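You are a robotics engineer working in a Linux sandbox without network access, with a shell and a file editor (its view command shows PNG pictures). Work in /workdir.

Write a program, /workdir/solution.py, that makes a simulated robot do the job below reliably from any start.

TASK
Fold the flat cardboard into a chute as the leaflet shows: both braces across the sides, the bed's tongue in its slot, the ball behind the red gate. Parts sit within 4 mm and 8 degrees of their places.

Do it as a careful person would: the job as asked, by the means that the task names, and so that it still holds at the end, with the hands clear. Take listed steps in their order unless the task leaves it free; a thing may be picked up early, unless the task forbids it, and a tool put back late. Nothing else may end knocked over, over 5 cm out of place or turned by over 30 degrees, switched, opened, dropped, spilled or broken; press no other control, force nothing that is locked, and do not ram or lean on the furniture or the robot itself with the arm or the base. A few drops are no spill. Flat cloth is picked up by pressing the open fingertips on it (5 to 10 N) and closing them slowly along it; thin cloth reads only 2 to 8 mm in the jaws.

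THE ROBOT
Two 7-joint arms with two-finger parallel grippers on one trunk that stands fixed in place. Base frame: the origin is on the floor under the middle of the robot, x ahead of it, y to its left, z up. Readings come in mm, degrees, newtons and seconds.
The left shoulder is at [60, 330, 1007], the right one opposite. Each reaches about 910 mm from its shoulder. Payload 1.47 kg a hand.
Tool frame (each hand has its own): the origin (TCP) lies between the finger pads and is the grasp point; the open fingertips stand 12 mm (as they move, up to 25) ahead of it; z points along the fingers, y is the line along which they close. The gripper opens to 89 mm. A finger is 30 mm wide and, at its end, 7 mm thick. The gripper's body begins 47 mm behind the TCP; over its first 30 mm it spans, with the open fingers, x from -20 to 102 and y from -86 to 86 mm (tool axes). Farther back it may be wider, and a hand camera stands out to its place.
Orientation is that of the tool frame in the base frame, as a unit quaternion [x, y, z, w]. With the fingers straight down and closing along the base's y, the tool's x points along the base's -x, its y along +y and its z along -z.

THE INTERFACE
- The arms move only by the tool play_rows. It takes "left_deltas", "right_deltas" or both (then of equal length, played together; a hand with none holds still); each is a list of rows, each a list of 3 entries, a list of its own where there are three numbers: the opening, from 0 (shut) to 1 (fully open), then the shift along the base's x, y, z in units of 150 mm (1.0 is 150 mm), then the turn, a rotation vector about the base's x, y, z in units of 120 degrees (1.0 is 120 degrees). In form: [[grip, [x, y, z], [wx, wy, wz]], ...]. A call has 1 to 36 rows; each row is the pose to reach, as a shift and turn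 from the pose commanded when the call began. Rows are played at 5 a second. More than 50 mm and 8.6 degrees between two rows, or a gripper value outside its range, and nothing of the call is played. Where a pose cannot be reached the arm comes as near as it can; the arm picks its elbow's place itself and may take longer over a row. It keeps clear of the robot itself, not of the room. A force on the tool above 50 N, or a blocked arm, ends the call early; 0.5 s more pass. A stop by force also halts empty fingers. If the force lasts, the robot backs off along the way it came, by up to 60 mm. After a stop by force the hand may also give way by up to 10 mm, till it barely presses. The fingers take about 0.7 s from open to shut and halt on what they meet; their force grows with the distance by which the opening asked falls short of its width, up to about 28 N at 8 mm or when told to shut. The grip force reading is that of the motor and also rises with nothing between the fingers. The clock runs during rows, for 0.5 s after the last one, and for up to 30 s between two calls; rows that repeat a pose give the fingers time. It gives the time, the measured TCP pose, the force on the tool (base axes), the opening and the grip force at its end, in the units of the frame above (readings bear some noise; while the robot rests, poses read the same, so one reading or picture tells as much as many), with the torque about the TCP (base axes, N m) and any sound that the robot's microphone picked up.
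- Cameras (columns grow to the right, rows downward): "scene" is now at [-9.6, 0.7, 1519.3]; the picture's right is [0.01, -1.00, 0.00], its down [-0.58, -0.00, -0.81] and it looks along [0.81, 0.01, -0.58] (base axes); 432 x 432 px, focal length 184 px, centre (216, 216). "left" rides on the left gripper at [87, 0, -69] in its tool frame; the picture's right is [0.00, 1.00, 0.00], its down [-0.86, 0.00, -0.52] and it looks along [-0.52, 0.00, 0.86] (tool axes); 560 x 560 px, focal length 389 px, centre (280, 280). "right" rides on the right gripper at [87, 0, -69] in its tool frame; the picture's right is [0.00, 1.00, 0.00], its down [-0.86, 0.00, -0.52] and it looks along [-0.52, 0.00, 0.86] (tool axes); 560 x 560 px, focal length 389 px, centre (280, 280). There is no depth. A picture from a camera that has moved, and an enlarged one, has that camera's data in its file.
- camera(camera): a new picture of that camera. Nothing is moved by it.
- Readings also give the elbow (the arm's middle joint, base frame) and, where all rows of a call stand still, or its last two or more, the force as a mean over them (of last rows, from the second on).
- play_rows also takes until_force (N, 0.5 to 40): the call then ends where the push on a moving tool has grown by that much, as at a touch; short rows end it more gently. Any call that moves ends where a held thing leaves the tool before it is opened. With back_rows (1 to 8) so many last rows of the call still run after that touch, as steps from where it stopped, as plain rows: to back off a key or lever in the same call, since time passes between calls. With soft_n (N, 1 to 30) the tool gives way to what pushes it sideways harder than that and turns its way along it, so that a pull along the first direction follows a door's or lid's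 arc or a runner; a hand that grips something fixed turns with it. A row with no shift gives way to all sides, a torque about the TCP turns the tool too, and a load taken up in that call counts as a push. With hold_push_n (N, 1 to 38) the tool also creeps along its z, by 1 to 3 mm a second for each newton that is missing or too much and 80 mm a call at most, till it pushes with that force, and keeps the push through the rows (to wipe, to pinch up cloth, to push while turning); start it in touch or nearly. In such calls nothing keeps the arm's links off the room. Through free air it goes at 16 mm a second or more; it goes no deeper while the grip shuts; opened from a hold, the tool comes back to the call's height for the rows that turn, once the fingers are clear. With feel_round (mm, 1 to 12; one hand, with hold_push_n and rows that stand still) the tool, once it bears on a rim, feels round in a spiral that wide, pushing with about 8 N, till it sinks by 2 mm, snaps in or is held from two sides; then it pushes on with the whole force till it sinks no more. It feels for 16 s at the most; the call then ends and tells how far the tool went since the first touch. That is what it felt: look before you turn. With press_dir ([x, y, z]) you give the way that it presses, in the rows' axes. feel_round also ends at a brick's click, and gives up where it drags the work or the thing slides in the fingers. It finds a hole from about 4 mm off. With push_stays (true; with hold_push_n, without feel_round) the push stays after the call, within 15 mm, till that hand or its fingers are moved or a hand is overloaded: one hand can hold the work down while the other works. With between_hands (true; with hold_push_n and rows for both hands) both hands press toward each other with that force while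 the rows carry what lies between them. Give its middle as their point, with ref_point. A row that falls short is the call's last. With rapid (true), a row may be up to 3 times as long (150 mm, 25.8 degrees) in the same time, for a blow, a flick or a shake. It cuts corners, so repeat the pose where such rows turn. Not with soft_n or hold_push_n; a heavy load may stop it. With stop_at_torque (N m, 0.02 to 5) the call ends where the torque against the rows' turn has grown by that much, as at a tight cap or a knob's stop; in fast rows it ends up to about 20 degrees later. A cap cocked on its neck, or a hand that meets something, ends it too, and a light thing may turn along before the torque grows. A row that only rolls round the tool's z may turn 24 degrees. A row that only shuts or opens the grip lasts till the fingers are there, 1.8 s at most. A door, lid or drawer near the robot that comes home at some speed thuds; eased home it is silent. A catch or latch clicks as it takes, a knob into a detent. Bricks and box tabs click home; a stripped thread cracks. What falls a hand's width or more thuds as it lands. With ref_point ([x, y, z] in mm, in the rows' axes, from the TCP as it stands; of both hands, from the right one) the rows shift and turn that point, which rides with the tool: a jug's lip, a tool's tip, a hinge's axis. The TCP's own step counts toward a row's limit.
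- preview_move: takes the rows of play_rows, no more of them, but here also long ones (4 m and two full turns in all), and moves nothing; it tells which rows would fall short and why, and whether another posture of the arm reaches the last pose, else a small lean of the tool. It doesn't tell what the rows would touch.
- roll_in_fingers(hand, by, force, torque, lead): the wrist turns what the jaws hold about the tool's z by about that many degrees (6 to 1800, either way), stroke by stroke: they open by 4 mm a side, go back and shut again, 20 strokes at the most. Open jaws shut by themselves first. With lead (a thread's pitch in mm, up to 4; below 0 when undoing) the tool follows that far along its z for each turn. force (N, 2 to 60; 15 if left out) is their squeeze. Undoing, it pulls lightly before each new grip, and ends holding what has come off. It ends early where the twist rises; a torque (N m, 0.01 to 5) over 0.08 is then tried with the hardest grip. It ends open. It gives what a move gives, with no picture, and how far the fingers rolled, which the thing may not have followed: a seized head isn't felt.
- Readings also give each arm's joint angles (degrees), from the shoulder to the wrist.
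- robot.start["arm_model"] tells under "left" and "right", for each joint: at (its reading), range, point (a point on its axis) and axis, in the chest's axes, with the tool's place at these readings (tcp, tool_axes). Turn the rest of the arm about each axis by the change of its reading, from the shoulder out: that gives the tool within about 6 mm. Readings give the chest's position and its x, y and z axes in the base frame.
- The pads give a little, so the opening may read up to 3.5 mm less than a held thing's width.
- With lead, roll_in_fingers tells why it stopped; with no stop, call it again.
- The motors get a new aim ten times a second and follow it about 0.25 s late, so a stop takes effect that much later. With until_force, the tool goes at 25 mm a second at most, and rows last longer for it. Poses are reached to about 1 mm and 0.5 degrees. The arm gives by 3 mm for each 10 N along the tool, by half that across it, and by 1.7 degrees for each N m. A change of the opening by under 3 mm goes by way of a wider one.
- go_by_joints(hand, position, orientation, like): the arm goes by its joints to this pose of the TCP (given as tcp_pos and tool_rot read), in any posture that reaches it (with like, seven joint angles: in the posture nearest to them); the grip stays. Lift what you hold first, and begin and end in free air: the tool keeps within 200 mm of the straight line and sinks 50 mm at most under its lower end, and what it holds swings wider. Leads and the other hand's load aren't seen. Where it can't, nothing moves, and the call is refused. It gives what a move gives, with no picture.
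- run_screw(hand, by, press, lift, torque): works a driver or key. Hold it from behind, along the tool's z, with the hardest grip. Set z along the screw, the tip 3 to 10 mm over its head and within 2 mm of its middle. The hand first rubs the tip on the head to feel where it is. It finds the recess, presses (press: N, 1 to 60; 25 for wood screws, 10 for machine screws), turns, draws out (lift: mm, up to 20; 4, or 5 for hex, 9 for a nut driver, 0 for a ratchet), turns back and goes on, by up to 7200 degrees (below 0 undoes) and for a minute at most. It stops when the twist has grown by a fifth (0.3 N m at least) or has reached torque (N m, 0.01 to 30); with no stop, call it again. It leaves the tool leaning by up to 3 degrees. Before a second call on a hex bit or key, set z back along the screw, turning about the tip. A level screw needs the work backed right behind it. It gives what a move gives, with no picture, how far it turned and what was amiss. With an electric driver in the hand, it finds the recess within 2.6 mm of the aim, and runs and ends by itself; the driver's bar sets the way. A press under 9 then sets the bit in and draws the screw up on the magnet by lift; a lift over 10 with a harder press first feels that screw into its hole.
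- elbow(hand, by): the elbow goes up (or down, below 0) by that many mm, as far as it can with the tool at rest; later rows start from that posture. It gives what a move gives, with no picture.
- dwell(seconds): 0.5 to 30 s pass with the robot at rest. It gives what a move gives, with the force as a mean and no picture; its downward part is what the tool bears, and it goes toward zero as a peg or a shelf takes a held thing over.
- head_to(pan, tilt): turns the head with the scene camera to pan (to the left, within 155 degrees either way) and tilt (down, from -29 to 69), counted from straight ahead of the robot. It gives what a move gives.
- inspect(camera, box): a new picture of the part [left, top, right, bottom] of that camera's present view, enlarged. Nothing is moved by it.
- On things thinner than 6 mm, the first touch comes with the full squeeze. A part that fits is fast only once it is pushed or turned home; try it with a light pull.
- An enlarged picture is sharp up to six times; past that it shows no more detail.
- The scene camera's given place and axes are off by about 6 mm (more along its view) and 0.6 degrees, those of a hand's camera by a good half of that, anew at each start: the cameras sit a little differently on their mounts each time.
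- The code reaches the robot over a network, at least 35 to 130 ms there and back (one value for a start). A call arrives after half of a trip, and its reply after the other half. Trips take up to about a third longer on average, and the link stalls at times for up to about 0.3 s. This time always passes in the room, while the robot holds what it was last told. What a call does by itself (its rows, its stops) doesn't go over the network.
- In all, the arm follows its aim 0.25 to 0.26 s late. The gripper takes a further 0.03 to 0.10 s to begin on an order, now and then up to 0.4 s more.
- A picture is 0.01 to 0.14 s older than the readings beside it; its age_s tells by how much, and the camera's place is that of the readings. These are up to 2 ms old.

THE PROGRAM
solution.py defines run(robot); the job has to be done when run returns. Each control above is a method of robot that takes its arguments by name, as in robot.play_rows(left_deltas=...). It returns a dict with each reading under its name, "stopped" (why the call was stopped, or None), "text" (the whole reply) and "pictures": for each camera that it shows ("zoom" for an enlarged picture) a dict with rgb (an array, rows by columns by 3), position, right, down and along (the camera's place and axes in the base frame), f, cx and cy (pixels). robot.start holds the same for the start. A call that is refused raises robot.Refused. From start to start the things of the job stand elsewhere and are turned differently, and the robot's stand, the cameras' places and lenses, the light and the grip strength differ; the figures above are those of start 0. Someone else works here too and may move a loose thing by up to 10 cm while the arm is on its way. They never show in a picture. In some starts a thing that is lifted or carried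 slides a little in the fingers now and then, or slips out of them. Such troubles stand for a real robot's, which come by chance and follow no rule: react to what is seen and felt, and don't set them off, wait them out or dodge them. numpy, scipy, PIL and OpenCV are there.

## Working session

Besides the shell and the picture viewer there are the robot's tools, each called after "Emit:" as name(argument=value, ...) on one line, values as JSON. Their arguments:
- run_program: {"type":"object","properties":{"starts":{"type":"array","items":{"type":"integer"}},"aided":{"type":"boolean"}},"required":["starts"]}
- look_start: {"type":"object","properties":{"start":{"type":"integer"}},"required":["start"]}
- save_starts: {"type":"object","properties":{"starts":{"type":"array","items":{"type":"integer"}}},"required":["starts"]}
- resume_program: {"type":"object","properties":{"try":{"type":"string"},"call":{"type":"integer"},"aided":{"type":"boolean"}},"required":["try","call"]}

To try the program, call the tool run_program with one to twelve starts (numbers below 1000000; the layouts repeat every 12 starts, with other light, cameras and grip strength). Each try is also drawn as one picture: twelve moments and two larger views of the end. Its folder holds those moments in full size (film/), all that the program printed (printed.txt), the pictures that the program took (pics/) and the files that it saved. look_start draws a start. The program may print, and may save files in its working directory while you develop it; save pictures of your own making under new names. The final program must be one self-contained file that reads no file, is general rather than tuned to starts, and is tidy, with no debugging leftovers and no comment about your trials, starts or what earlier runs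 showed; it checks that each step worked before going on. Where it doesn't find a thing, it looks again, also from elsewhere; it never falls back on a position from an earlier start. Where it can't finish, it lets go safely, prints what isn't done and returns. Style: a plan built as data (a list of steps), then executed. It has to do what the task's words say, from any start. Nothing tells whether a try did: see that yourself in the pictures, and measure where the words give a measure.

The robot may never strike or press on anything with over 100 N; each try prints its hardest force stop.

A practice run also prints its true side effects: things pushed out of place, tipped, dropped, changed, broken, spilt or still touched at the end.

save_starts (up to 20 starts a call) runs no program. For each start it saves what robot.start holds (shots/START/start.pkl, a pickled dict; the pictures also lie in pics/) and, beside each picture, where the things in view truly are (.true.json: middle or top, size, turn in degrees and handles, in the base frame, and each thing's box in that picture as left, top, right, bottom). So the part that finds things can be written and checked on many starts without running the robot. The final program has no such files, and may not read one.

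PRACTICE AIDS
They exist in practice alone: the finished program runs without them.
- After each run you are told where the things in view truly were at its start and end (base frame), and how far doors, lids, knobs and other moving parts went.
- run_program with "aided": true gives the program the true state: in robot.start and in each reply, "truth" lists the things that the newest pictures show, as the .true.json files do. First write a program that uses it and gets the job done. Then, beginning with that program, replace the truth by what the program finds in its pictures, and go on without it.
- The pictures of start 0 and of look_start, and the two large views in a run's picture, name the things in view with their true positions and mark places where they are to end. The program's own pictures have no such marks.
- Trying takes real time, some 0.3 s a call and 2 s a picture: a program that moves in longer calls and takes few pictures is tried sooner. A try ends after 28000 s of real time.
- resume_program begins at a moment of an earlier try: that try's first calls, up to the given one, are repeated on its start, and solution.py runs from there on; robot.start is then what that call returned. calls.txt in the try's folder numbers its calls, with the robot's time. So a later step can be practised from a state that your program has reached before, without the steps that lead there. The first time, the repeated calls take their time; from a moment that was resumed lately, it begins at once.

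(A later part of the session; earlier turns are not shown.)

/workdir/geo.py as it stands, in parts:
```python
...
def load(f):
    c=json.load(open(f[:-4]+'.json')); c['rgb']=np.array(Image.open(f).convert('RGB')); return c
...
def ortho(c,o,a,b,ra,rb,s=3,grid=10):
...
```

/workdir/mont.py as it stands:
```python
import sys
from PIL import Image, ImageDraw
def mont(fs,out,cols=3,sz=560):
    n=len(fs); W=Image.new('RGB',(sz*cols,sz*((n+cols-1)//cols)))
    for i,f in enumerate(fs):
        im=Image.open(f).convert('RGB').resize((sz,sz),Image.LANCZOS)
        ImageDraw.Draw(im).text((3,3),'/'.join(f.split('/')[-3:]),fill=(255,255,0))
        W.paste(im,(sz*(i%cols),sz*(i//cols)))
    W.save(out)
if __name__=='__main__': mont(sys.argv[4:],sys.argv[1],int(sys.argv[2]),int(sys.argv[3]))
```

View /workdir/m.png

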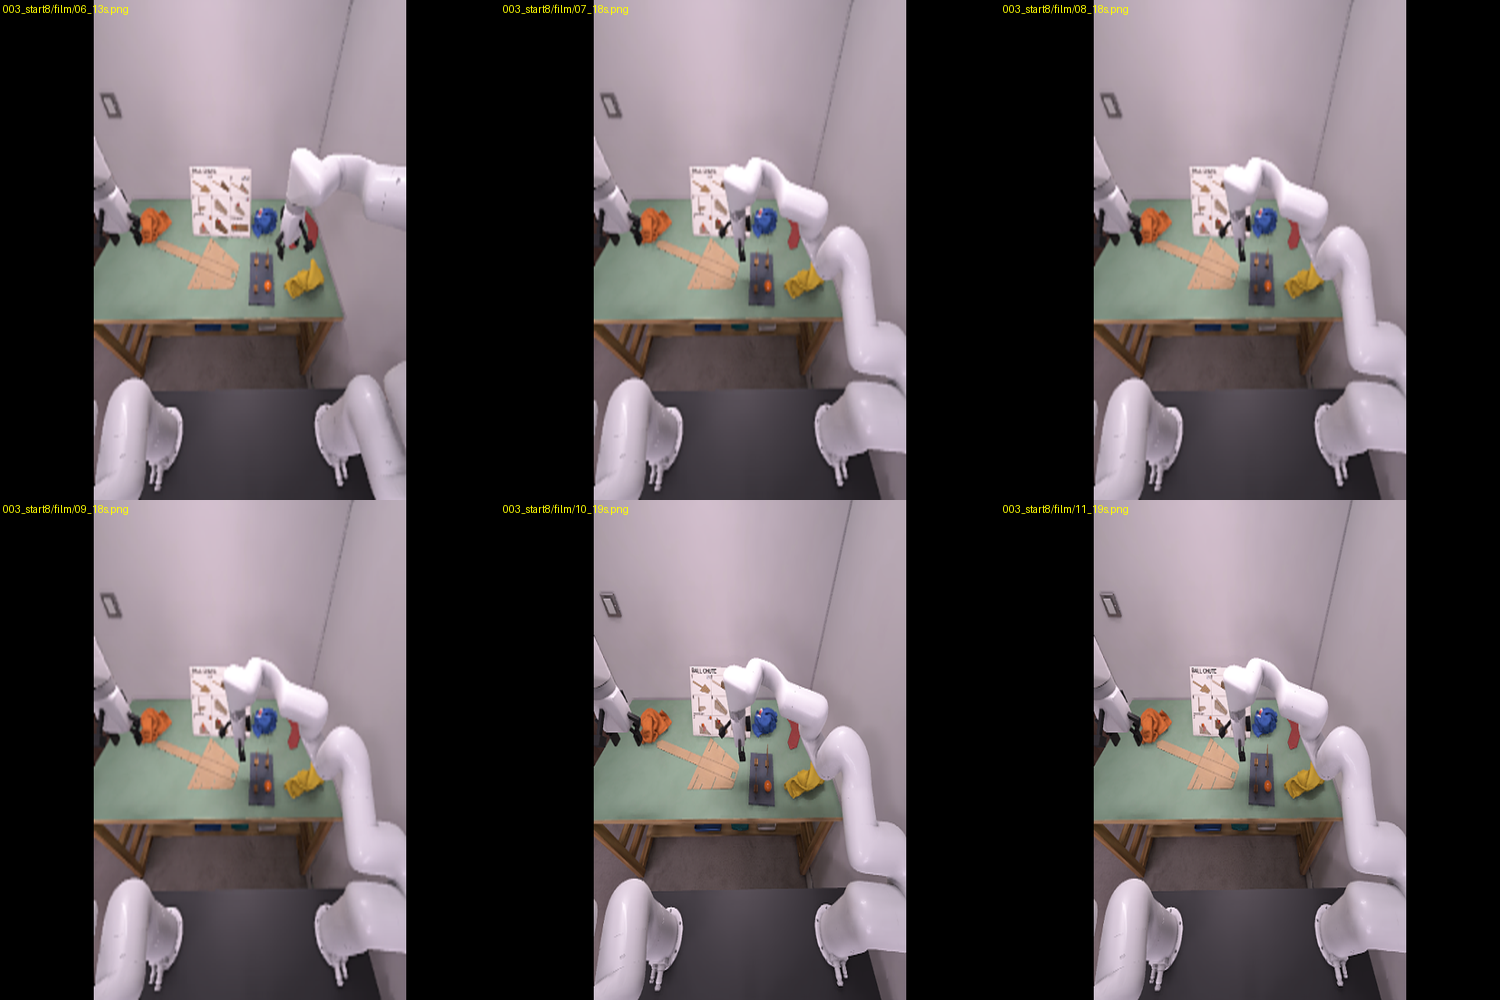

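View /workdir/m2.png

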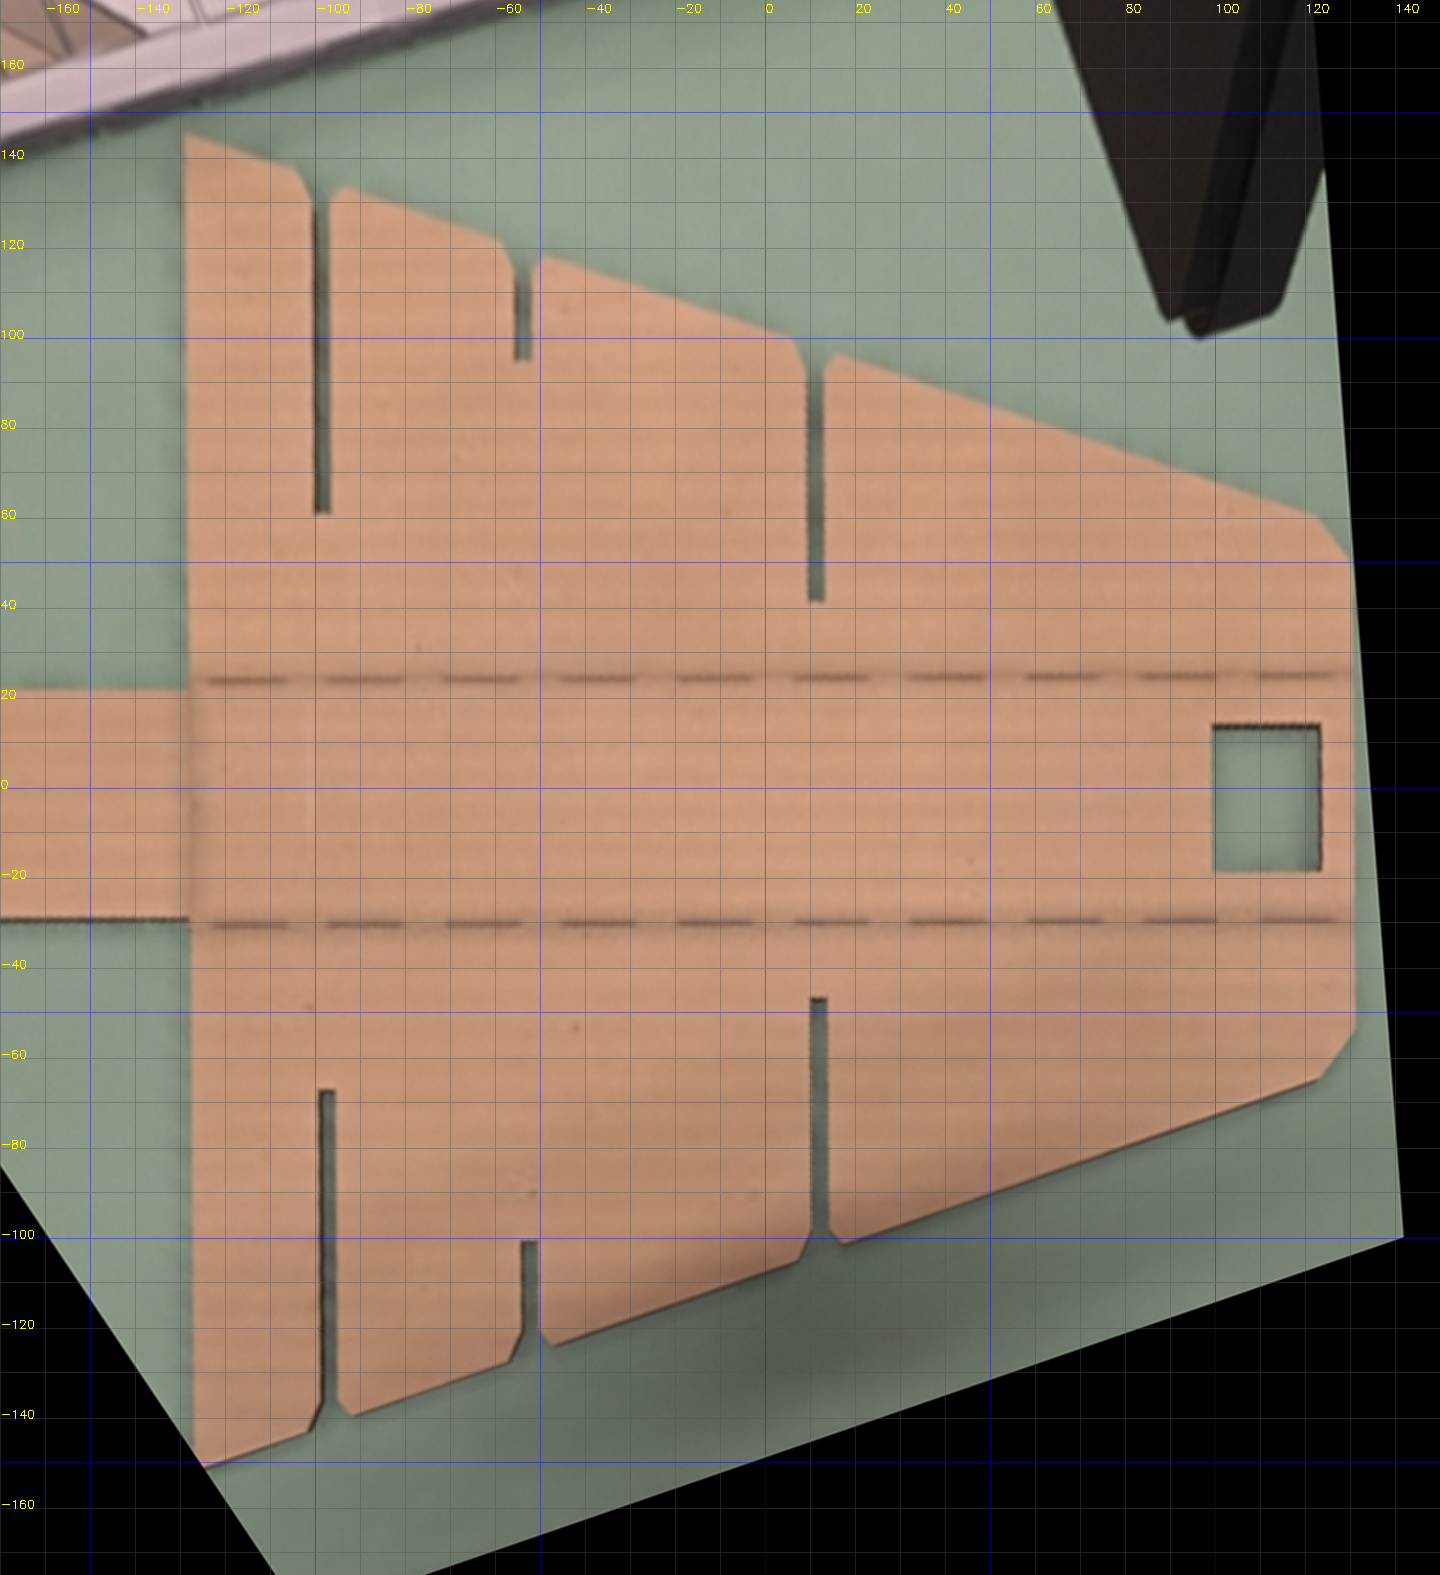

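```bash
cd /workdir; cat > kin.py <<'E'
import numpy as np, pickle
from scipy.spatial.transform import Rotation as Rot
from scipy.optimize import least_squares
M=pickle.load(open('/workdir/shots/0/start.pkl','rb'))['arm_model']
def fk(h,q,full=False):
    m=M[h]; R=np.eye(3); t=np.zeros(3); pts=[]
    for a,p,ax,qq in zip(m['at'],m['point'],m['axis'],q):
        p=np.array(p); pts.append(R@p+t+[0,0,1007])
        r=Rot.from_rotvec(np.array(ax)/np.linalg.norm(ax)*np.radians(qq-a)).as_matrix()
        t=R@(p-r@p)+t; R=R@r
    P=R@np.array(m['tcp'])+t+[0,0,1007]; RR=R@np.array(m['tool_axes']).T
    return (P,RR,pts) if full else (P,RR)
def ik(h,p,R,q0):
    lo,hi=np.array(M[h]['range']).T
    def f(q):
        P,RR=fk(h,q)
        return np.r_[P-p,300*Rot.from_matrix(RR@R.T).as_rotvec(),0.02*q[2],0.002*(q-q0)]
    s=least_squares(f,np.clip(q0,lo+1,hi-1),bounds=(lo,hi))
    return s.x,np.linalg.norm(s.fun[:6])
if __name__=='__main__':
    from lib import *
    np.set_printoptions(precision=0,suppress=True)
    for h,p,R in [('left',[700,260,830],Rz(180)@DOWN),('left',[780,160,765],Rz(180)@DOWN),('left',[820,160,765],Ry(-15)@Rz(180)@DOWN),('right',[690,110,765],Rx(45)@Rz(-90)@DOWN),('right',[751,-122,820],Rz(-180)@DOWN)]:
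        q,e=ik(h,np.array(p),R,np.array([20,20,0,90,0,70,0.])); print(h,p,q,round(e,1),fk(h,q,True)[2][3])
E
python3 kin.py
cat > lib.py <<'E'
import numpy as np, math
from scipy.spatial.transform import Rotation as Rot
np.set_printoptions(precision=1,suppress=True,linewidth=160)
DOWN=Rot.from_quat([0,1,0,0]).as_matrix()
def Rz(a): return Rot.from_euler('z',a,degrees=True).as_matrix()
def Ry(a): return Rot.from_euler('y',a,degrees=True).as_matrix()
def Rx(a): return Rot.from_euler('x',a,degrees=True).as_matrix()
def arr(*a): return np.array(a,float)
class Arms:
    def __init__(s,robot):
        s.r=robot; s.last=robot.start; s.T={}
        s.g={h:min(1,robot.start[h+'_width']/88.7) for h in('left','right')}
        s.note(robot.start)
    def note(s,r):
        if 'left_tcp_pos' in r: s.last=r
        for t in r.get('truth',[]) if isinstance(r.get('truth',[]),list) else r['truth']['things']: s.T[t['name']]=t
        return r
    def p(s,h): return np.array(s.last[h+'_tcp_pos'],float)
    def R(s,h): return Rot.from_quat(s.last[h+'_tool_rot']).as_matrix()
    def F(s,h): return np.array(s.last[h+'_wrist_force'],float)
    def rows(s,h,way,step=40,astep=8):
        p,R,g=s.p(h),s.R(h),s.g[h]; out=[]
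        for w in way:
            p1=p if w[0] is None else np.array(w[0],float); R1=R if len(w)<2 or w[1] is None else w[1]; g1=g if len(w)<3 or w[2] is None else w[2]
            rv=Rot.from_matrix(R1@R.T).as_rotvec(degrees=True)
            n=max(1,math.ceil(max(np.linalg.norm(p1-p)/step,np.linalg.norm(rv)/astep)))
            for i in range(1,n+1):
                out.append((p+(p1-p)*i/n,Rot.from_rotvec(rv*i/n,degrees=True).as_matrix()@R,g+(g1-g)*i/n))
            p,R,g=p1,R1,g1
        return out
    def play(s,h,out,**kw):
        p0,R0=s.p(h),s.R(h)
        while out:
            c,out=out[:36],out[36:]
            rows=[[float(np.clip(g,0,1)),list((p-p0)/150),list(Rot.from_matrix(R@R0.T).as_rotvec(degrees=True)/120)] for p,R,g in c]
            p0,R0,s.g[h]=c[-1]
            r=s.note(s.r.play_rows(**{h+'_deltas':rows},**kw))
            for l in r['text'].split('\n'):
                if 'reach' in l or 'sound' in l or 'heard' in l: print('  !',l)
            if r['stopped']:
                print('  STOP',r['stopped']); break
        return s.last
    def path(s,h,way,step=40,astep=8,**kw): return s.play(h,s.rows(h,way,step,astep),**kw)
    def move(s,h,p=None,R=None,g=None,hold=0,**kw): return s.path(h,[(p,R,g)]*(1+hold),**kw)
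    def grip(s,h,g): return s.play(h,[(s.p(h),s.R(h),g)])
    def cam(s,c): return s.note(s.r.camera(camera=c))['pictures'][c]
    def zoom(s,c,P,half):
        k=s.r.start['pictures'][c]; d=np.array(P)-k['position']; z=d@np.array(k['along'])
        x=k['cx']+k['f']*(d@np.array(k['right']))/z; y=k['cy']+k['f']*(d@np.array(k['down']))/z; w=half*k['f']/z
        return s.note(s.r.inspect(camera=c,box=[int(x-w),int(y-w),int(x+w),int(y+w)]))
    def st(s,tag=''):
        print(tag,'| L',s.p('left'),s.F('left'),s.last['left_width'],'| R',s.p('right'),s.F('right'),s.last['right_width'])
    def tru(s):
        T=s.T; c=T['fold-up chute']
        print('   truth',c['centre'],c['yaw'],c['tilt'],[(k[14:],T[k]['now']) for k in sorted(T) if 'now' in T[k]])
    def frame(s):
        T=s.T; c=T['fold-up chute']
        o=np.array(c['centre'],float); o[2]=740
        return o,Rz(c['yaw'])
E
cat > solution.py <<'E'
import sys; sys.path.insert(0,'/workdir')
from lib import *
def run(robot):
    A=Arms(robot); print(type(robot.start['truth']))
    o,C=A.frame(); W=lambda u,v,z:o+C@arr(u,v,z)
    # in chute axes DOWN has tool x=-U
    Rh=C@Ry(45)@DOWN
    tip=lambda P,R,d=25:P-R[:,2]*d
    A.move('right',A.p('right'),Rz(-90)@DOWN,g=0.2)
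    A.move('right',tip(W(70,0,100),Rh),Rh); print(A.last['right_joint angles'],A.last['right_elbow'])
    A.move('right',tip(W(70,0,25),Rh),Rh); A.st('above')
    A.move('right',tip(W(70,0,0),Rh),Rh,until_force=5); A.st('touch'); print(C.T@(A.p('right')-o))
    r=A.move('right',hold=4,hold_push_n=15,press_dir=[0,0,-1],push_stays=True); A.st('hold'); print(r['text'])
    # lifter: closed, narrow side against the near edge
    u=0; v=-(149-(u+130)*0.343)
    Rl=C@Rz(90+19)@DOWN
    A.move('left',W(u,v-15-12,130),Rl,g=0)
    A.cam('left')
    A.move('left',W(u,v-15-12,35),Rl)
    A.move('left',W(u,v-15-12,15),Rl,until_force=3); A.st('table')
    A.move('left',A.p('left')+[0,0,1.0]); A.st('up')
    A.move('left',A.p('left')+C@arr(0,25,0),until_force=2,step=2); A.st('edge'); print(C.T@(A.p('left')-o))
    A.zoom('scene',W(0,0,0),220); A.tru()
    p0=A.p('left'); L=-v-28
    for th in range(10,100,10):
        t=np.radians(th)
        A.move('left',p0+C@arr(0,L*(1-np.cos(t))+0.5,L*np.sin(t)),step=4); A.st(th)
        A.zoom('scene',W(0,0,0),220); A.tru()
        if th==50: break
    A.cam('left')
    A.move('left',A.p('left')+C@arr(0,-40,0))
    A.cam('left'); A.tru()
E
```

```text
left [700, 260, 830] [ 6. 42. -0. 79.  0. 59.  6.] 0.0 [ 294.  304. 1189.]
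left [780, 160, 765] [13. 80.  0. 23. -0. 76. 13.] 11.6 [ 350.  262. 1008.]
left [820, 160, 765] [14. 74. -0. 38. -4. 54. 15.] 0.0 [ 348.  261. 1038.]
right [690, 110, 765] [ 26.  67.   1.  56.  56.  49. -99.] 0.0 [ 321. -202. 1072.]
right [751, -122, 820] [17. 72. -0. 27.  0. 81. 17.] 0.0 [ 342. -245. 1046.]
```

Emit:
run_program(starts=[4], aided=true)

```text
start 4: the program ran to its end; ended at 26 s after 25 calls; force stops 0; side effects: fr card is still touched; picture: runs/004_start4/film.png
truly, at the start (base frame, mm): fold-up chute middle [558.0, 240.0, 741.0], turned -93.0 degrees; tall brace middle [611.0, -71.0, 785.0], turned -3.0 degrees; low brace middle [620.0, -1.0, 767.0], turned -3.0 degrees; red gate middle [490.0, 6.0, 784.0], turned -3.0 degrees; orange ball middle [491.0, -64.0, 771.0], turned -93.0 degrees; small parts board middle [553.0, -33.0, 751.0], turned -93.0 degrees; yellow towel middle [525.0, -311.0, 768.0]; fold-up chute near side middle [490.0, 269.0, 741.0], turned to 0.0 degrees (shut 90.0, open 0.0); fold-up chute far side middle [629.0, 261.0, 741.0], turned to 0.0 degrees (shut 90.0, open 0.0); fold-up chute back wall middle [568.0, 413.0, 741.0], turned to -0.0 degrees (shut 90.0, open 0.0)
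truly, at the end (base frame, mm): fold-up chute middle [560.0, 242.0, 741.0], turned -93.0 degrees; red gate middle [490.0, 6.0, 784.0], turned -3.0 degrees; orange ball middle [491.0, -64.0, 771.0], turned -93.0 degrees; fold-up chute near side middle [492.0, 271.0, 742.0], turned to 0.1 degrees (shut 90.0, open 0.0); fold-up chute far side middle [631.0, 262.0, 742.0], turned to 0.0 degrees (shut 90.0, open 0.0); small parts board middle [553.0, -33.0, 751.0], turned -93.0 degrees; fold-up chute back wall middle [571.0, 414.0, 741.0], turned to -0.0 degrees (shut 90.0, open 0.0); chute leaflet middle [863.0, 252.0, 873.0], turned -81.0 degrees; fold-up chute long bed middle [581.0, 584.0, 742.0], turned to -0.0 degrees (shut 109.0, open 0.0); blue t-shirt middle [880.0, -82.0, 771.0]
truly, parts that move: fold-up chute near side turns from 90 (shut) to 0 (open) degrees: 0 at the start, 0 to 0.1 on the way, 0.1 at the end; fold-up chute far side turns from 90 (shut) to 0 (open) degrees: 0 at the start, 0 to 0 on the way, 0 at the end; fold-up chute back wall turns from 90 (shut) to 0 (open) degrees: -0 at the start, -0 to -0 on the way, -0 at the end; fold-up chute long bed turns from 109 (shut) to 0 (open) degrees: 0 at the start, 0 to 0 on the way, -0 at the end
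70.8]
right_tool_rot: [0.665, 0.638, 0.281, -0.266]
right_wrist_force: [-4.1, -3.6, 15.0]
right_mean force: [-3.14, -3.75, 12.34]
right_still pressing with: 15
right_ft_torque: [-0.01, 0.19, 0.03]
right_width: 18.5
right_gripper_force: 1.4
right_joint angles: [38.2, 46.7, 0.5, 91.6, 77.6, 33.1, -114.5]
right_elbow: [252.8, -177.9, 1169.7]
right joints allow a turn about the tool's z of: [290.0, -60.0]
chest position: [-0.2, -0.2, 1007.1]
chest axes: [[1.0, 0.0, 0.0004], [0.0, 1.0, 0.0002], [-0.0004, -0.0002, 1.0]]
head pan, tilt: [9.1, 46.2]
  STOP stopped in row 1 (left hand): the force on the tool changed by as much as was asked; the commanded pose now lies on the row's line, as far along as the tool got
table | L [426.2 247.1 764.4] [ 0.1 -0.7 -0.2] 0.0 | R [555.2 154.3 770.8] [-3.8 -3.1 15.8] 18.0
up | L [426.8 247.  765.7] [-0.5 -0.4  0.1] 0.0 | R [555.2 154.3 770.8] [-3.5 -4.  15. ] 18.0
  STOP stopped in row 10 (left hand): the force on the tool changed by as much as was asked; the commanded pose now lies on the row's line, as far along as the tool got
edge | L [440.2 245.2 765.7] [ 0.3 -0.1 -0.4] 0.0 | R [555.9 154.5 770.9] [-3.1 -3.5 14.4] 18.0
[   1.  -117.9   25.7]
   truth [560.0, 242.0, 741.0] -94.0 0 [('back wall', 0.0), ('far side', 0.0), ('long bed', -0.0), ('near side', 0.1)]
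10 | L [442.  245.2 778.6] [-0.7  0.7  0.1] 0.0 | R [556.  154.6 771. ] [-2.8 -2.5 15.9] 18.0
   truth [560.0, 242.0, 741.0] -93.0 0 [('back wall', 0.0), ('far side', 0.0), ('long bed', -0.0), ('near side', 0.1)]
20 | L [445.7 245.3 792. ] [ 0.3 -0.2  0.8] 0.0 | R [556.  154.6 771. ] [-2.  -3.7 14.1] 18.0
   truth [560.0, 242.0, 741.0] -93.0 0 [('back wall', -0.0), ('far side', 0.0), ('long bed', -0.0), ('near side', 0.1)]
30 | L [451.1 244.8 803.7] [ 0.2  0.  -0.6] 0.0 | R [556.  154.6 771. ] [-2.3 -3.  14.9] 18.0
   truth [560.0, 242.0, 741.0] -93.0 0 [('back wall', -0.0), ('far side', 0.0), ('long bed', -0.0), ('near side', 0.1)]
40 | L [457.9 243.5 814.9] [-0.3 -0.3  0.1] 0.0 | R [556.  154.7 771. ] [-1.8 -3.6 14.3] 18.0
   truth [560.0, 242.0, 741.0] -93.0 0 [('back wall', -0.0), ('far side', 0.0), ('long bed', -0.0), ('near side', 0.1)]
50 | L [468.7 243.6 824.5] [0.1 0.  0.3] 0.0 | R [556.  154.7 771. ] [-2.3 -2.8 14.6] 18.0
   truth [560.0, 242.0, 741.0] -93.0 0 [('back wall', -0.0), ('far side', 0.0), ('long bed', -0.0), ('near side', 0.1)]
   truth [560.0, 242.0, 741.0] -93.0 0 [('back wall', -0.0), ('far side', 0.0), ('long bed', -0.0), ('near side', 0.1)]
```

```bash
cd /workdir; head -12 runs/004_start4/printed.txt; cat runs/004_start4/calls.txt | tr '\n' ';'; P=runs/004_start4/pics; ls $P/*.png | tr '\n' ' '; python3 mont.py m.png 3 520 $(ls $P/*.png | grep -v 000_ | sed -n '1p;2p;7p')
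```

```text
<class 'list'>
[40.1, 35.9, -2.3, 95.9, 69.4, 35.8, -103.0] [225.4, -193.2, 1212.5]
above | L [ 391.2  247.4 1078.1] [ 0.1  0.3 -1.3] 88.7 | R [553.6 153.  783. ] [ 0.2 -0.7 -1.1] 17.6
  STOP stopped in row 1 (right hand): the force on the tool changed by as much as was asked; the commanded pose now lies on the row's line, as far along as the tool got
touch | L [ 391.2  247.3 1078.1] [-0.6  0.5  0.4] 88.7 | R [554.6 153.4 771.5] [ 0.3 -0.2  0.5] 17.6
[86.7  1.1 31.5]
hold | L [ 390.9  247.2 1078.3] [ 0.1 -0.2 -0.8] 88.7 | R [554.9 154.  770.8] [-4.1 -3.6 15. ] 18.5
time: 9.9
left_tcp_pos: [390.9, 247.2, 1078.3]
left_tool_rot: [0.0, 1.0, 0.0, 0.0]
left_wrist_force: [0.1, -0.2, -0.8]
left_mean force: [0.02, -0.04, 0.1]
1 3.0 s play_rows;2 5.7 s play_rows;3 6.8 s play_rows;4 8.3 s play_rows;5 9.9 s play_rows;6 11.6 s play_rows;7 11.7 s camera;8 12.8 s play_rows;9 14.2 s play_rows;10 15.0 s play_rows;11 17.5 s play_rows;12 17.6 s inspect;13 18.9 s play_rows;14 19.0 s inspect;15 20.3 s play_rows;16 20.4 s inspect;17 21.7 s play_rows;18 21.8 s inspect;19 23.1 s play_rows;20 23.2 s inspect;21 24.5 s play_rows;22 24.6 s inspect;23 24.6 s camera;24 25.6 s play_rows;25 25.6 s camera;runs/004_start4/pics/000_left.png runs/004_start4/pics/000_right.png runs/004_start4/pics/000_scene.png runs/004_start4/pics/009_left.png runs/004_start4/pics/015_zoom.png runs/004_start4/pics/017_zoom.png runs/004_start4/pics/019_zoom.png runs/004_start4/pics/021_zoom.png runs/004_start4/pics/024_zoom.png runs/004_start4/pics/026_zoom.png runs/004_start4/pics/027_left.png runs/004_start4/pics/029_left.png 
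```

View /workdir/m.png

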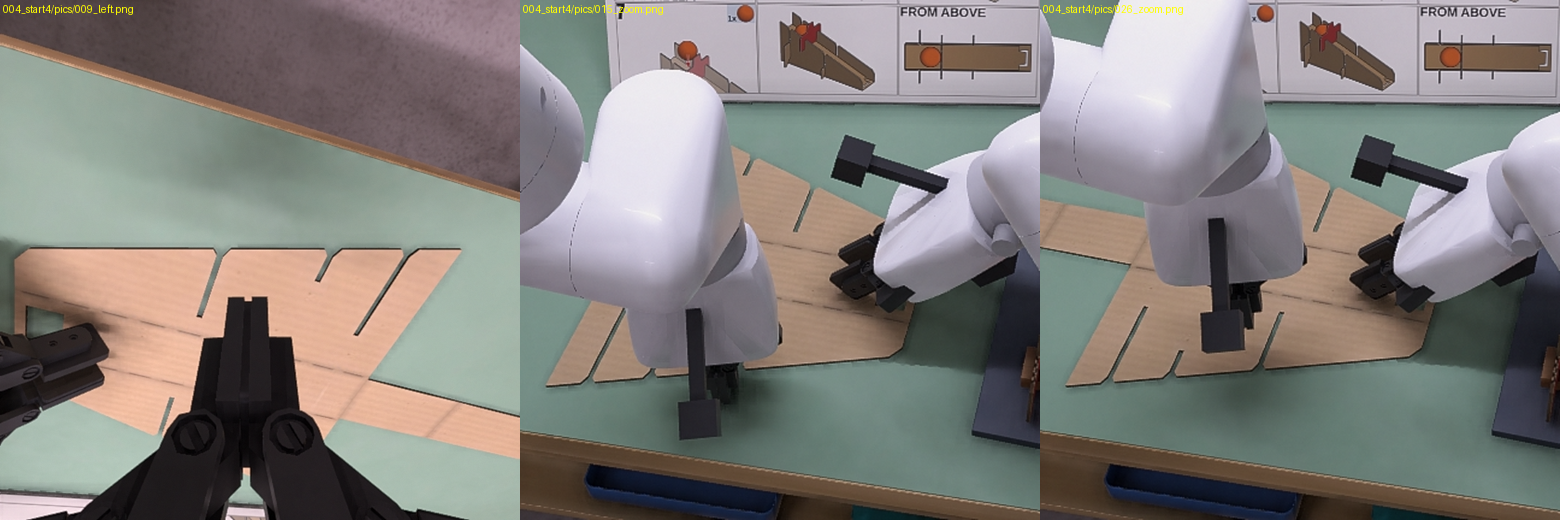

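```bash
cd /workdir; cat > solution.py <<'E'
import sys; sys.path.insert(0,'/workdir')
from lib import *
def run(robot):
    A=Arms(robot); A.cam('scene'); A.g['left']=0; A.g['right']=0.2
    o,C=A.frame(); W=lambda u,v,z:o+C@arr(u,v,z)
    loc=lambda h:C.T@(A.p(h)-o)
    n=C@arr(-0.32,0.95,0)
    r=A.move('left',hold=3,hold_push_n=3,press_dir=list(n)); A.st('push'); print(loc('left'), r['left_mean force'])
    for k in range(5):
        r=A.path('left',[(A.p('left')+[0,0,6],)],step=1.5,hold_push_n=3,press_dir=list(n)); A.st('push'); print(loc('left'))
        A.cam('left'); A.tru()
    r=A.note(robot.dwell(seconds=2)); print(r['left_mean force'])
    A.move('left',A.p('left')+C@arr(0,-40,0))
    A.cam('left'); A.tru()
E
```

```text
(no output)
```

Emit:
resume_program(try="004_start4", call=11, aided=true)

```text
start 4: the program ran to its end; ended at 29 s after 15 calls; force stops 0; side effects: fr card is still touched; picture: runs/005_start4/film.png
truly, at the start (base frame, mm): fold-up chute middle [558.0, 240.0, 741.0], turned -93.0 degrees; tall brace middle [611.0, -71.0, 785.0], turned -3.0 degrees; low brace middle [620.0, -1.0, 767.0], turned -3.0 degrees; red gate middle [490.0, 6.0, 784.0], turned -3.0 degrees; orange ball middle [491.0, -64.0, 771.0], turned -93.0 degrees; small parts board middle [553.0, -33.0, 751.0], turned -93.0 degrees; yellow towel middle [525.0, -311.0, 768.0]; fold-up chute near side middle [490.0, 269.0, 741.0], turned to 0.0 degrees (shut 90.0, open 0.0); fold-up chute far side middle [629.0, 261.0, 741.0], turned to 0.0 degrees (shut 90.0, open 0.0); fold-up chute back wall middle [568.0, 413.0, 741.0], turned to -0.0 degrees (shut 90.0, open 0.0)
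truly, at the end (base frame, mm): fold-up chute middle [563.0, 243.0, 741.0], turned -95.0 degrees; orange ball middle [491.0, -64.0, 771.0], turned -93.0 degrees; fold-up chute near side middle [495.0, 273.0, 742.0], turned to 0.0 degrees (shut 90.0, open 0.0); fold-up chute far side middle [635.0, 262.0, 742.0], turned to 0.0 degrees (shut 90.0, open 0.0); small parts board middle [553.0, -33.0, 751.0], turned -93.0 degrees; fold-up chute back wall middle [577.0, 415.0, 741.0], turned to -0.0 degrees (shut 90.0, open 0.0); chute leaflet middle [863.0, 252.0, 873.0], turned -81.0 degrees; fold-up chute long bed middle [591.0, 584.0, 742.0], turned to -0.0 degrees (shut 109.0, open 0.0); blue t-shirt middle [880.0, -82.0, 771.0]
truly, parts that move: fold-up chute near side turns from 90 (shut) to 0 (open) degrees: 0 at the start, 0 to 9 on the way, 0 at the end; fold-up chute far side turns from 90 (shut) to 0 (open) degrees: 0 at the start, 0 to 0 on the way, 0 at the end; fold-up chute back wall turns from 90 (shut) to 0 (open) degrees: -0 at the start, -0 to -0 on the way, -0 at the end; fold-up chute long bed turns from 109 (shut) to 0 (open) degrees: 0 at the start, 0 to 0 on the way, -0 at the end
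push | L [443.6 245.8 765.7] [-2.6 -0.1  1.6] 0.2 | R [556.3 154.6 770.8] [-1.5 -1.5 13.2] 18.1
[   4.5 -118.4   25.7] [-1.92, -0.13, 0.74]
push | L [444.6 246.7 771.2] [-1.8 -1.   0.2] 0.2 | R [556.7 154.8 770.8] [-1.3 -1.8 15.3] 18.1
[   3.5 -117.4   31.2]
   truth [563.0, 243.0, 741.0] -94.0 0 [('back wall', 0.0), ('far side', 0.0), ('long bed', -0.0), ('near side', 4.3)]
push | L [445.4 246.6 777.5] [-2.4 -0.5  0.3] 0.2 | R [556.7 154.8 770.8] [-1.3 -1.8 15.4] 18.1
[   3.5 -116.6   37.5]
   truth [563.0, 243.0, 741.0] -95.0 0 [('back wall', 0.0), ('far side', 0.0), ('long bed', -0.0), ('near side', 9.0)]
push | L [447.5 246.6 783.7] [ 0.1 -0.6 -0.2] 0.2 | R [556.9 155.  770.9] [-0.4 -2.3 15.3] 18.1
[   3.4 -114.5   43.7]
   truth [563.0, 243.0, 741.0] -95.0 0 [('back wall', -0.0), ('far side', 0.0), ('long bed', -0.0), ('near side', 0.0)]
push | L [452.3 248.1 790.2] [ 1.  -0.3 -0.1] 0.2 | R [556.9 155.1 770.9] [-1.3 -2.9 15.1] 18.1
[   1.6 -109.9   50.2]
   truth [563.0, 243.0, 741.0] -95.0 0 [('back wall', -0.0), ('far side', 0.0), ('long bed', -0.0), ('near side', 0.0)]
push | L [456.4 249.7 795.5] [1.4 0.8 0.4] 0.2 | R [556.9 155.1 770.9] [-2.2 -2.2 14.4] 18.1
[  -0.3 -105.9   55.5]
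   truth [563.0, 243.0, 741.0] -95.0 0 [('back wall', -0.0), ('far side', 0.0), ('long bed', -0.0), ('near side', 0.0)]
[0.02, -0.06, 0.0]
   truth [563.0, 243.0, 741.0] -95.0 0 [('back wall', -0.0), ('far side', 0.0), ('long bed', -0.0), ('near side', 0.0)]
```

```bash
cd /workdir; cat > solution.py <<'E'
import sys; sys.path.insert(0,'/workdir')
from lib import *
def run(robot):
    A=Arms(robot); A.cam('scene'); A.g['left']=0; A.g['right']=0.2
    o,C=A.frame(); W=lambda u,v,z:o+C@arr(u,v,z)
    loc=lambda h:C.T@(A.p(h)-o)
    n=C@arr(-0.32,0.95,0)
    r=A.move('left',hold=3,hold_push_n=3,press_dir=list(n)); A.st('push'); print(loc('left'), r['left_mean force'])
    p0=A.p('left'); R=A.R('left'); L=76
    out=[]
    for th in range(5,46,5):
        t=np.radians(th); out.append((p0+C@arr(0,L*(1-np.cos(t))+min(3,th*0.15),L*np.sin(t)),R,0))
    A.play('left',out); A.st('arc')
    A.cam('left'); A.tru()
    for k in range(6):
        A.move('left',A.p('left')+C@arr(0,10,-2),step=4); A.st('in')
        r=A.note(robot.dwell(seconds=1)); print(r['left_mean force'],loc('left'))
        A.cam('scene');A.cam('left'); A.tru()
    A.move('left',A.p('left')+C@arr(0,-100,0),step=10)
    A.cam('left'); A.tru()
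    robot.dwell(seconds=10)
    A.cam('left'); A.tru()
E
```

```text
(no output)
```

Emit:
resume_program(try="004_start4", call=11, aided=true)

```text
start 4: the program ran to its end; ended at 51 s after 32 calls; force stops 0; side effects: fr card is still touched; picture: runs/006_start4/film.png
truly, at the start (base frame, mm): fold-up chute middle [558.0, 240.0, 741.0], turned -93.0 degrees; tall brace middle [611.0, -71.0, 785.0], turned -3.0 degrees; low brace middle [620.0, -1.0, 767.0], turned -3.0 degrees; red gate middle [490.0, 6.0, 784.0], turned -3.0 degrees; orange ball middle [491.0, -64.0, 771.0], turned -93.0 degrees; small parts board middle [553.0, -33.0, 751.0], turned -93.0 degrees; yellow towel middle [525.0, -311.0, 768.0]; fold-up chute near side middle [490.0, 269.0, 741.0], turned to 0.0 degrees (shut 90.0, open 0.0); fold-up chute far side middle [629.0, 261.0, 741.0], turned to 0.0 degrees (shut 90.0, open 0.0); fold-up chute back wall middle [568.0, 413.0, 741.0], turned to -0.0 degrees (shut 90.0, open 0.0)
truly, at the end (base frame, mm): fold-up chute middle [564.0, 243.0, 741.0], turned -95.0 degrees; orange ball middle [491.0, -64.0, 771.0], turned -93.0 degrees; fold-up chute near side middle [497.0, 273.0, 742.0], turned to 0.0 degrees (shut 90.0, open 0.0); fold-up chute far side middle [636.0, 261.0, 742.0], turned to 0.0 degrees (shut 90.0, open 0.0); small parts board middle [553.0, -33.0, 751.0], turned -93.0 degrees; fold-up chute back wall middle [580.0, 415.0, 741.0], turned to -0.0 degrees (shut 90.0, open 0.0); chute leaflet middle [863.0, 252.0, 873.0], turned -81.0 degrees; fold-up chute long bed middle [595.0, 584.0, 742.0], turned to -0.0 degrees (shut 109.0, open 0.0); blue t-shirt middle [880.0, -82.0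, 771.0]
truly, parts that move: fold-up chute near side turns from 90 (shut) to 0 (open) degrees: 0 at the start, 0 to 0.1 on the way, 0 at the end; fold-up chute far side turns from 90 (shut) to 0 (open) degrees: 0 at the start, 0 to 0 on the way, 0 at the end; fold-up chute back wall turns from 90 (shut) to 0 (open) degrees: -0 at the start, -0 to -0 on the way, -0 at the end; fold-up chute long bed turns from 109 (shut) to 0 (open) degrees: -0 at the start, -0 to -0 on the way, -0 at the end
push | L [443.5 245.8 765.7] [-2.6 -0.2  1.7] 0.2 | R [556.3 154.6 770.8] [-1.6 -1.6 13.3] 18.1
[   4.5 -118.5   25.7] [-1.94, -0.14, 0.78]
arc | L [470.8 244.6 819.1] [ 0.4  0.4 -0.5] 0.2 | R [557.3 155.1 771. ] [-1.2 -2.  15.8] 18.1
   truth [564.0, 242.0, 741.0] -95.0 0 [('back wall', -0.0), ('far side', 0.0), ('long bed', -0.0), ('near side', 0.0)]
in | L [480.6 244.  817.7] [ 0.2 -0.4  0.1] 0.2 | R [557.3 155.2 771. ] [-1.4 -1.6 14.9] 18.1
[0.01, -0.15, -0.06] [  3.8 -81.5  77.6]
   truth [564.0, 243.0, 741.0] -95.0 0 [('back wall', -0.0), ('far side', 0.0), ('long bed', -0.0), ('near side', 0.0)]
in | L [491.1 243.1 816. ] [ 0.5 -0.3 -0.4] 0.2 | R [557.4 155.2 771. ] [-1.5 -1.5 15. ] 18.1
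[0.36, 0.2, 0.1] [  3.8 -71.1  75.3]
   truth [564.0, 243.0, 741.0] -95.0 0 [('back wall', -0.0), ('far side', 0.0), ('long bed', -0.0), ('near side', 0.0)]
in | L [500.9 242.3 813.6] [ 0.1 -0.3  0. ] 0.2 | R [557.4 155.2 771. ] [-0.4 -1.  14.3] 18.1
[-0.07, 0.18, 0.0] [  4.  -61.3  73.5]
   truth [564.0, 243.0, 741.0] -95.0 0 [('back wall', -0.0), ('far side', 0.0), ('long bed', -0.0), ('near side', 0.0)]
in | L [510.2 241.5 811.5] [-0.5 -0.5  0.9] 0.2 | R [557.4 155.2 771. ] [-1.  -2.  14.4] 18.1
[-0.03, -0.14, 0.08] [  3.6 -51.8  71.2]
   truth [564.0, 243.0, 741.0] -95.0 0 [('back wall', -0.0), ('far side', 0.0), ('long bed', -0.0), ('near side', 0.0)]
in | L [520.5 240.8 809. ] [0.  0.2 0.7] 0.2 | R [557.4 155.2 771. ] [-0.9 -1.7 15.4] 18.1
[-0.19, -0.08, 0.11] [  4.1 -41.3  69. ]
   truth [564.0, 243.0, 741.0] -95.0 0 [('back wall', -0.0), ('far side', 0.0), ('long bed', -0.0), ('near side', 0.0)]
in | L [530.1 240.5 807.2] [-0.4  0.3  0.5] 0.2 | R [557.4 155.2 771. ] [-0.2 -2.3 15.1] 18.1
[0.11, 0.06, -0.04] [  3.9 -30.9  67.2]
   truth [564.0, 243.0, 741.0] -95.0 0 [('back wall', -0.0), ('far side', 0.0), ('long bed', -0.0), ('near side', 0.0)]
   truth [564.0, 243.0, 741.0] -95.0 0 [('back wall', -0.0), ('far side', 0.0), ('long bed', -0.0), ('near side', 0.0)]
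   truth [564.0, 243.0, 741.0] -95.0 0 [('back wall', -0.0), ('far side', 0.0), ('long bed', -0.0), ('near side', 0.0)]
```

```bash
cd /workdir; cat > solution.py <<'E'
import sys; sys.path.insert(0,'/workdir')
from lib import *
import pickle
def run(robot):
    A=Arms(robot)
    A.move('right',A.p('right'),Rz(-90)@DOWN,g=1)
    Rr=Rx(50)@Rz(-90)@DOWN
    A.move('right',[480,0,900],Rr)
    A.move('left',[480,230,960],Rz(90)@DOWN,g=0,hold=2)
    Rr=Rx(110)@Rz(-90)@DOWN
    A.move('right',[480,20,900],Rr,hold=2)
    def shot(n):
        c=A.cam('right'); A.st(n); print(A.last['left_tool_rot'])
        robot.start['pictures']['right']=c
        A.zoom('right',A.p('left')+[0,0,25],65)
    shot('closed front')
    A.move('left',g=1,hold=4); shot('open front')
    A.move('left',g=0.5,hold=4); shot('half front')
    A.move('left',R=Rz(180)@DOWN,g=0,hold=4); shot('closed side')
    A.move('left',g=1,hold=4); shot('open side')
E
```

```text
(no output)
```

Emit:
run_program(starts=[4], aided=true)

```text
start 4: the program ran to its end; ended at 21 s after 18 calls; force stops 0; side effects: team towel is still touched; picture: runs/007_start4/film.png
truly, at the start (base frame, mm): fold-up chute middle [558.0, 240.0, 741.0], turned -93.0 degrees; tall brace middle [611.0, -71.0, 785.0], turned -3.0 degrees; low brace middle [620.0, -1.0, 767.0], turned -3.0 degrees; red gate middle [490.0, 6.0, 784.0], turned -3.0 degrees; orange ball middle [491.0, -64.0, 771.0], turned -93.0 degrees; small parts board middle [553.0, -33.0, 751.0], turned -93.0 degrees; yellow towel middle [525.0, -311.0, 768.0]; fold-up chute near side middle [490.0, 269.0, 741.0], turned to 0.0 degrees (shut 90.0, open 0.0); fold-up chute far side middle [629.0, 261.0, 741.0], turned to 0.0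 degrees (shut 90.0, open 0.0); fold-up chute back wall middle [568.0, 413.0, 741.0], turned to -0.0 degrees (shut 90.0, open 0.0)
truly, at the end (base frame, mm): fold-up chute middle [558.0, 240.0, 741.0], turned -93.0 degrees; tall brace middle [611.0, -71.0, 785.0], turned -3.0 degrees; low brace middle [620.0, -1.0, 767.0], turned -3.0 degrees; red gate middle [490.0, 6.0, 784.0], turned -3.0 degrees; orange ball middle [491.0, -64.0, 771.0], turned -93.0 degrees; small parts board middle [553.0, -33.0, 751.0], turned -93.0 degrees; fold-up chute near side middle [490.0, 269.0, 741.0], turned to 0.0 degrees (shut 90.0, open 0.0); fold-up chute far side middle [629.0, 261.0, 741.0], turned to 0.0 degrees (shut 90.0, open 0.0); fold-up chute back wall middle [568.0, 413.0, 741.0], turned to -0.0 degrees (shut 90.0, open 0.0); yellow towel middle [525.0, -310.0, 767.0]; chute leaflet middle [863.0, 252.0, 873.0], turned -81.0 degrees; fold-up chute long bed middle [578.0, 583.0, 741.0], turned to 0.0 degrees (shut 109.0, open 0.0); blue t-shirt middle [880.0, -82.0, 771.0]
truly, parts that move: fold-up chute near side turns from 90 (shut) to 0 (open) degrees: 0 at the start, 0 to 0 on the way, 0 at the end; fold-up chute far side turns from 90 (shut) to 0 (open) degrees: 0 at the start, 0 to 0 on the way, 0 at the end; fold-up chute back wall turns from 90 (shut) to 0 (open) degrees: -0 at the start, -0 to -0 on the way, -0 at the end; fold-up chute long bed turns from 109 (shut) to 0 (open) degrees: 0 at the start, 0 to 0 on the way, 0 at the end
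closed front | L [479.5 230.2 959.8] [-0.2  0.3  0.4] 0.0 | R [479.4  19.9 899.2] [ 0.4 -0.5  0.7] 88.9
[-0.707, 0.708, 0.0, 0.0]
open front | L [479.5 230.1 959.8] [-0.6  0.3  0.1] 88.5 | R [479.3  19.9 899.3] [0.  0.3 0.3] 88.9
[-0.707, 0.708, 0.0, 0.0]
half front | L [479.5 230.1 959.8] [-0.4  0.4 -0.2] 45.1 | R [479.3  19.9 899.3] [-0.4  0.3  0.1] 88.9
[-0.707, 0.708, 0.0, 0.0]
closed side | L [479.7 229.9 959.9] [ 0.  -0.4 -1. ] 0.2 | R [479.3  19.9 899.3] [ 0.1 -0.2 -0.1] 88.9
[1.0, -0.001, -0.001, 0.001]
open side | L [479.7 229.9 959.9] [-0.4 -0.4  0.4] 88.8 | R [479.3  19.9 899.3] [-0.9  0.1  0.6] 88.9
[1.0, -0.001, -0.001, 0.001]
```

```bash
cd /workdir; python3 -c "
from geo import *
import glob
fs=sorted(glob.glob('runs/007_start4/pics/*zoom.png'))
ims=[]
for k,f in enumerate(fs):
    c=load(f)
    ims.append(ortho(c,[479.5,230,959.8],np.array([1,0,0]),np.array([0,0,1]),(-75,75),(-35,95),4))
ims.append(ims[0]*0)
Image.fromarray(np.vstack([np.hstack(ims[:3]),np.hstack(ims[3:])])).point(lambda v:255*(v/255)**0.6).save('m.png')
"
```

```text
(no output)
```

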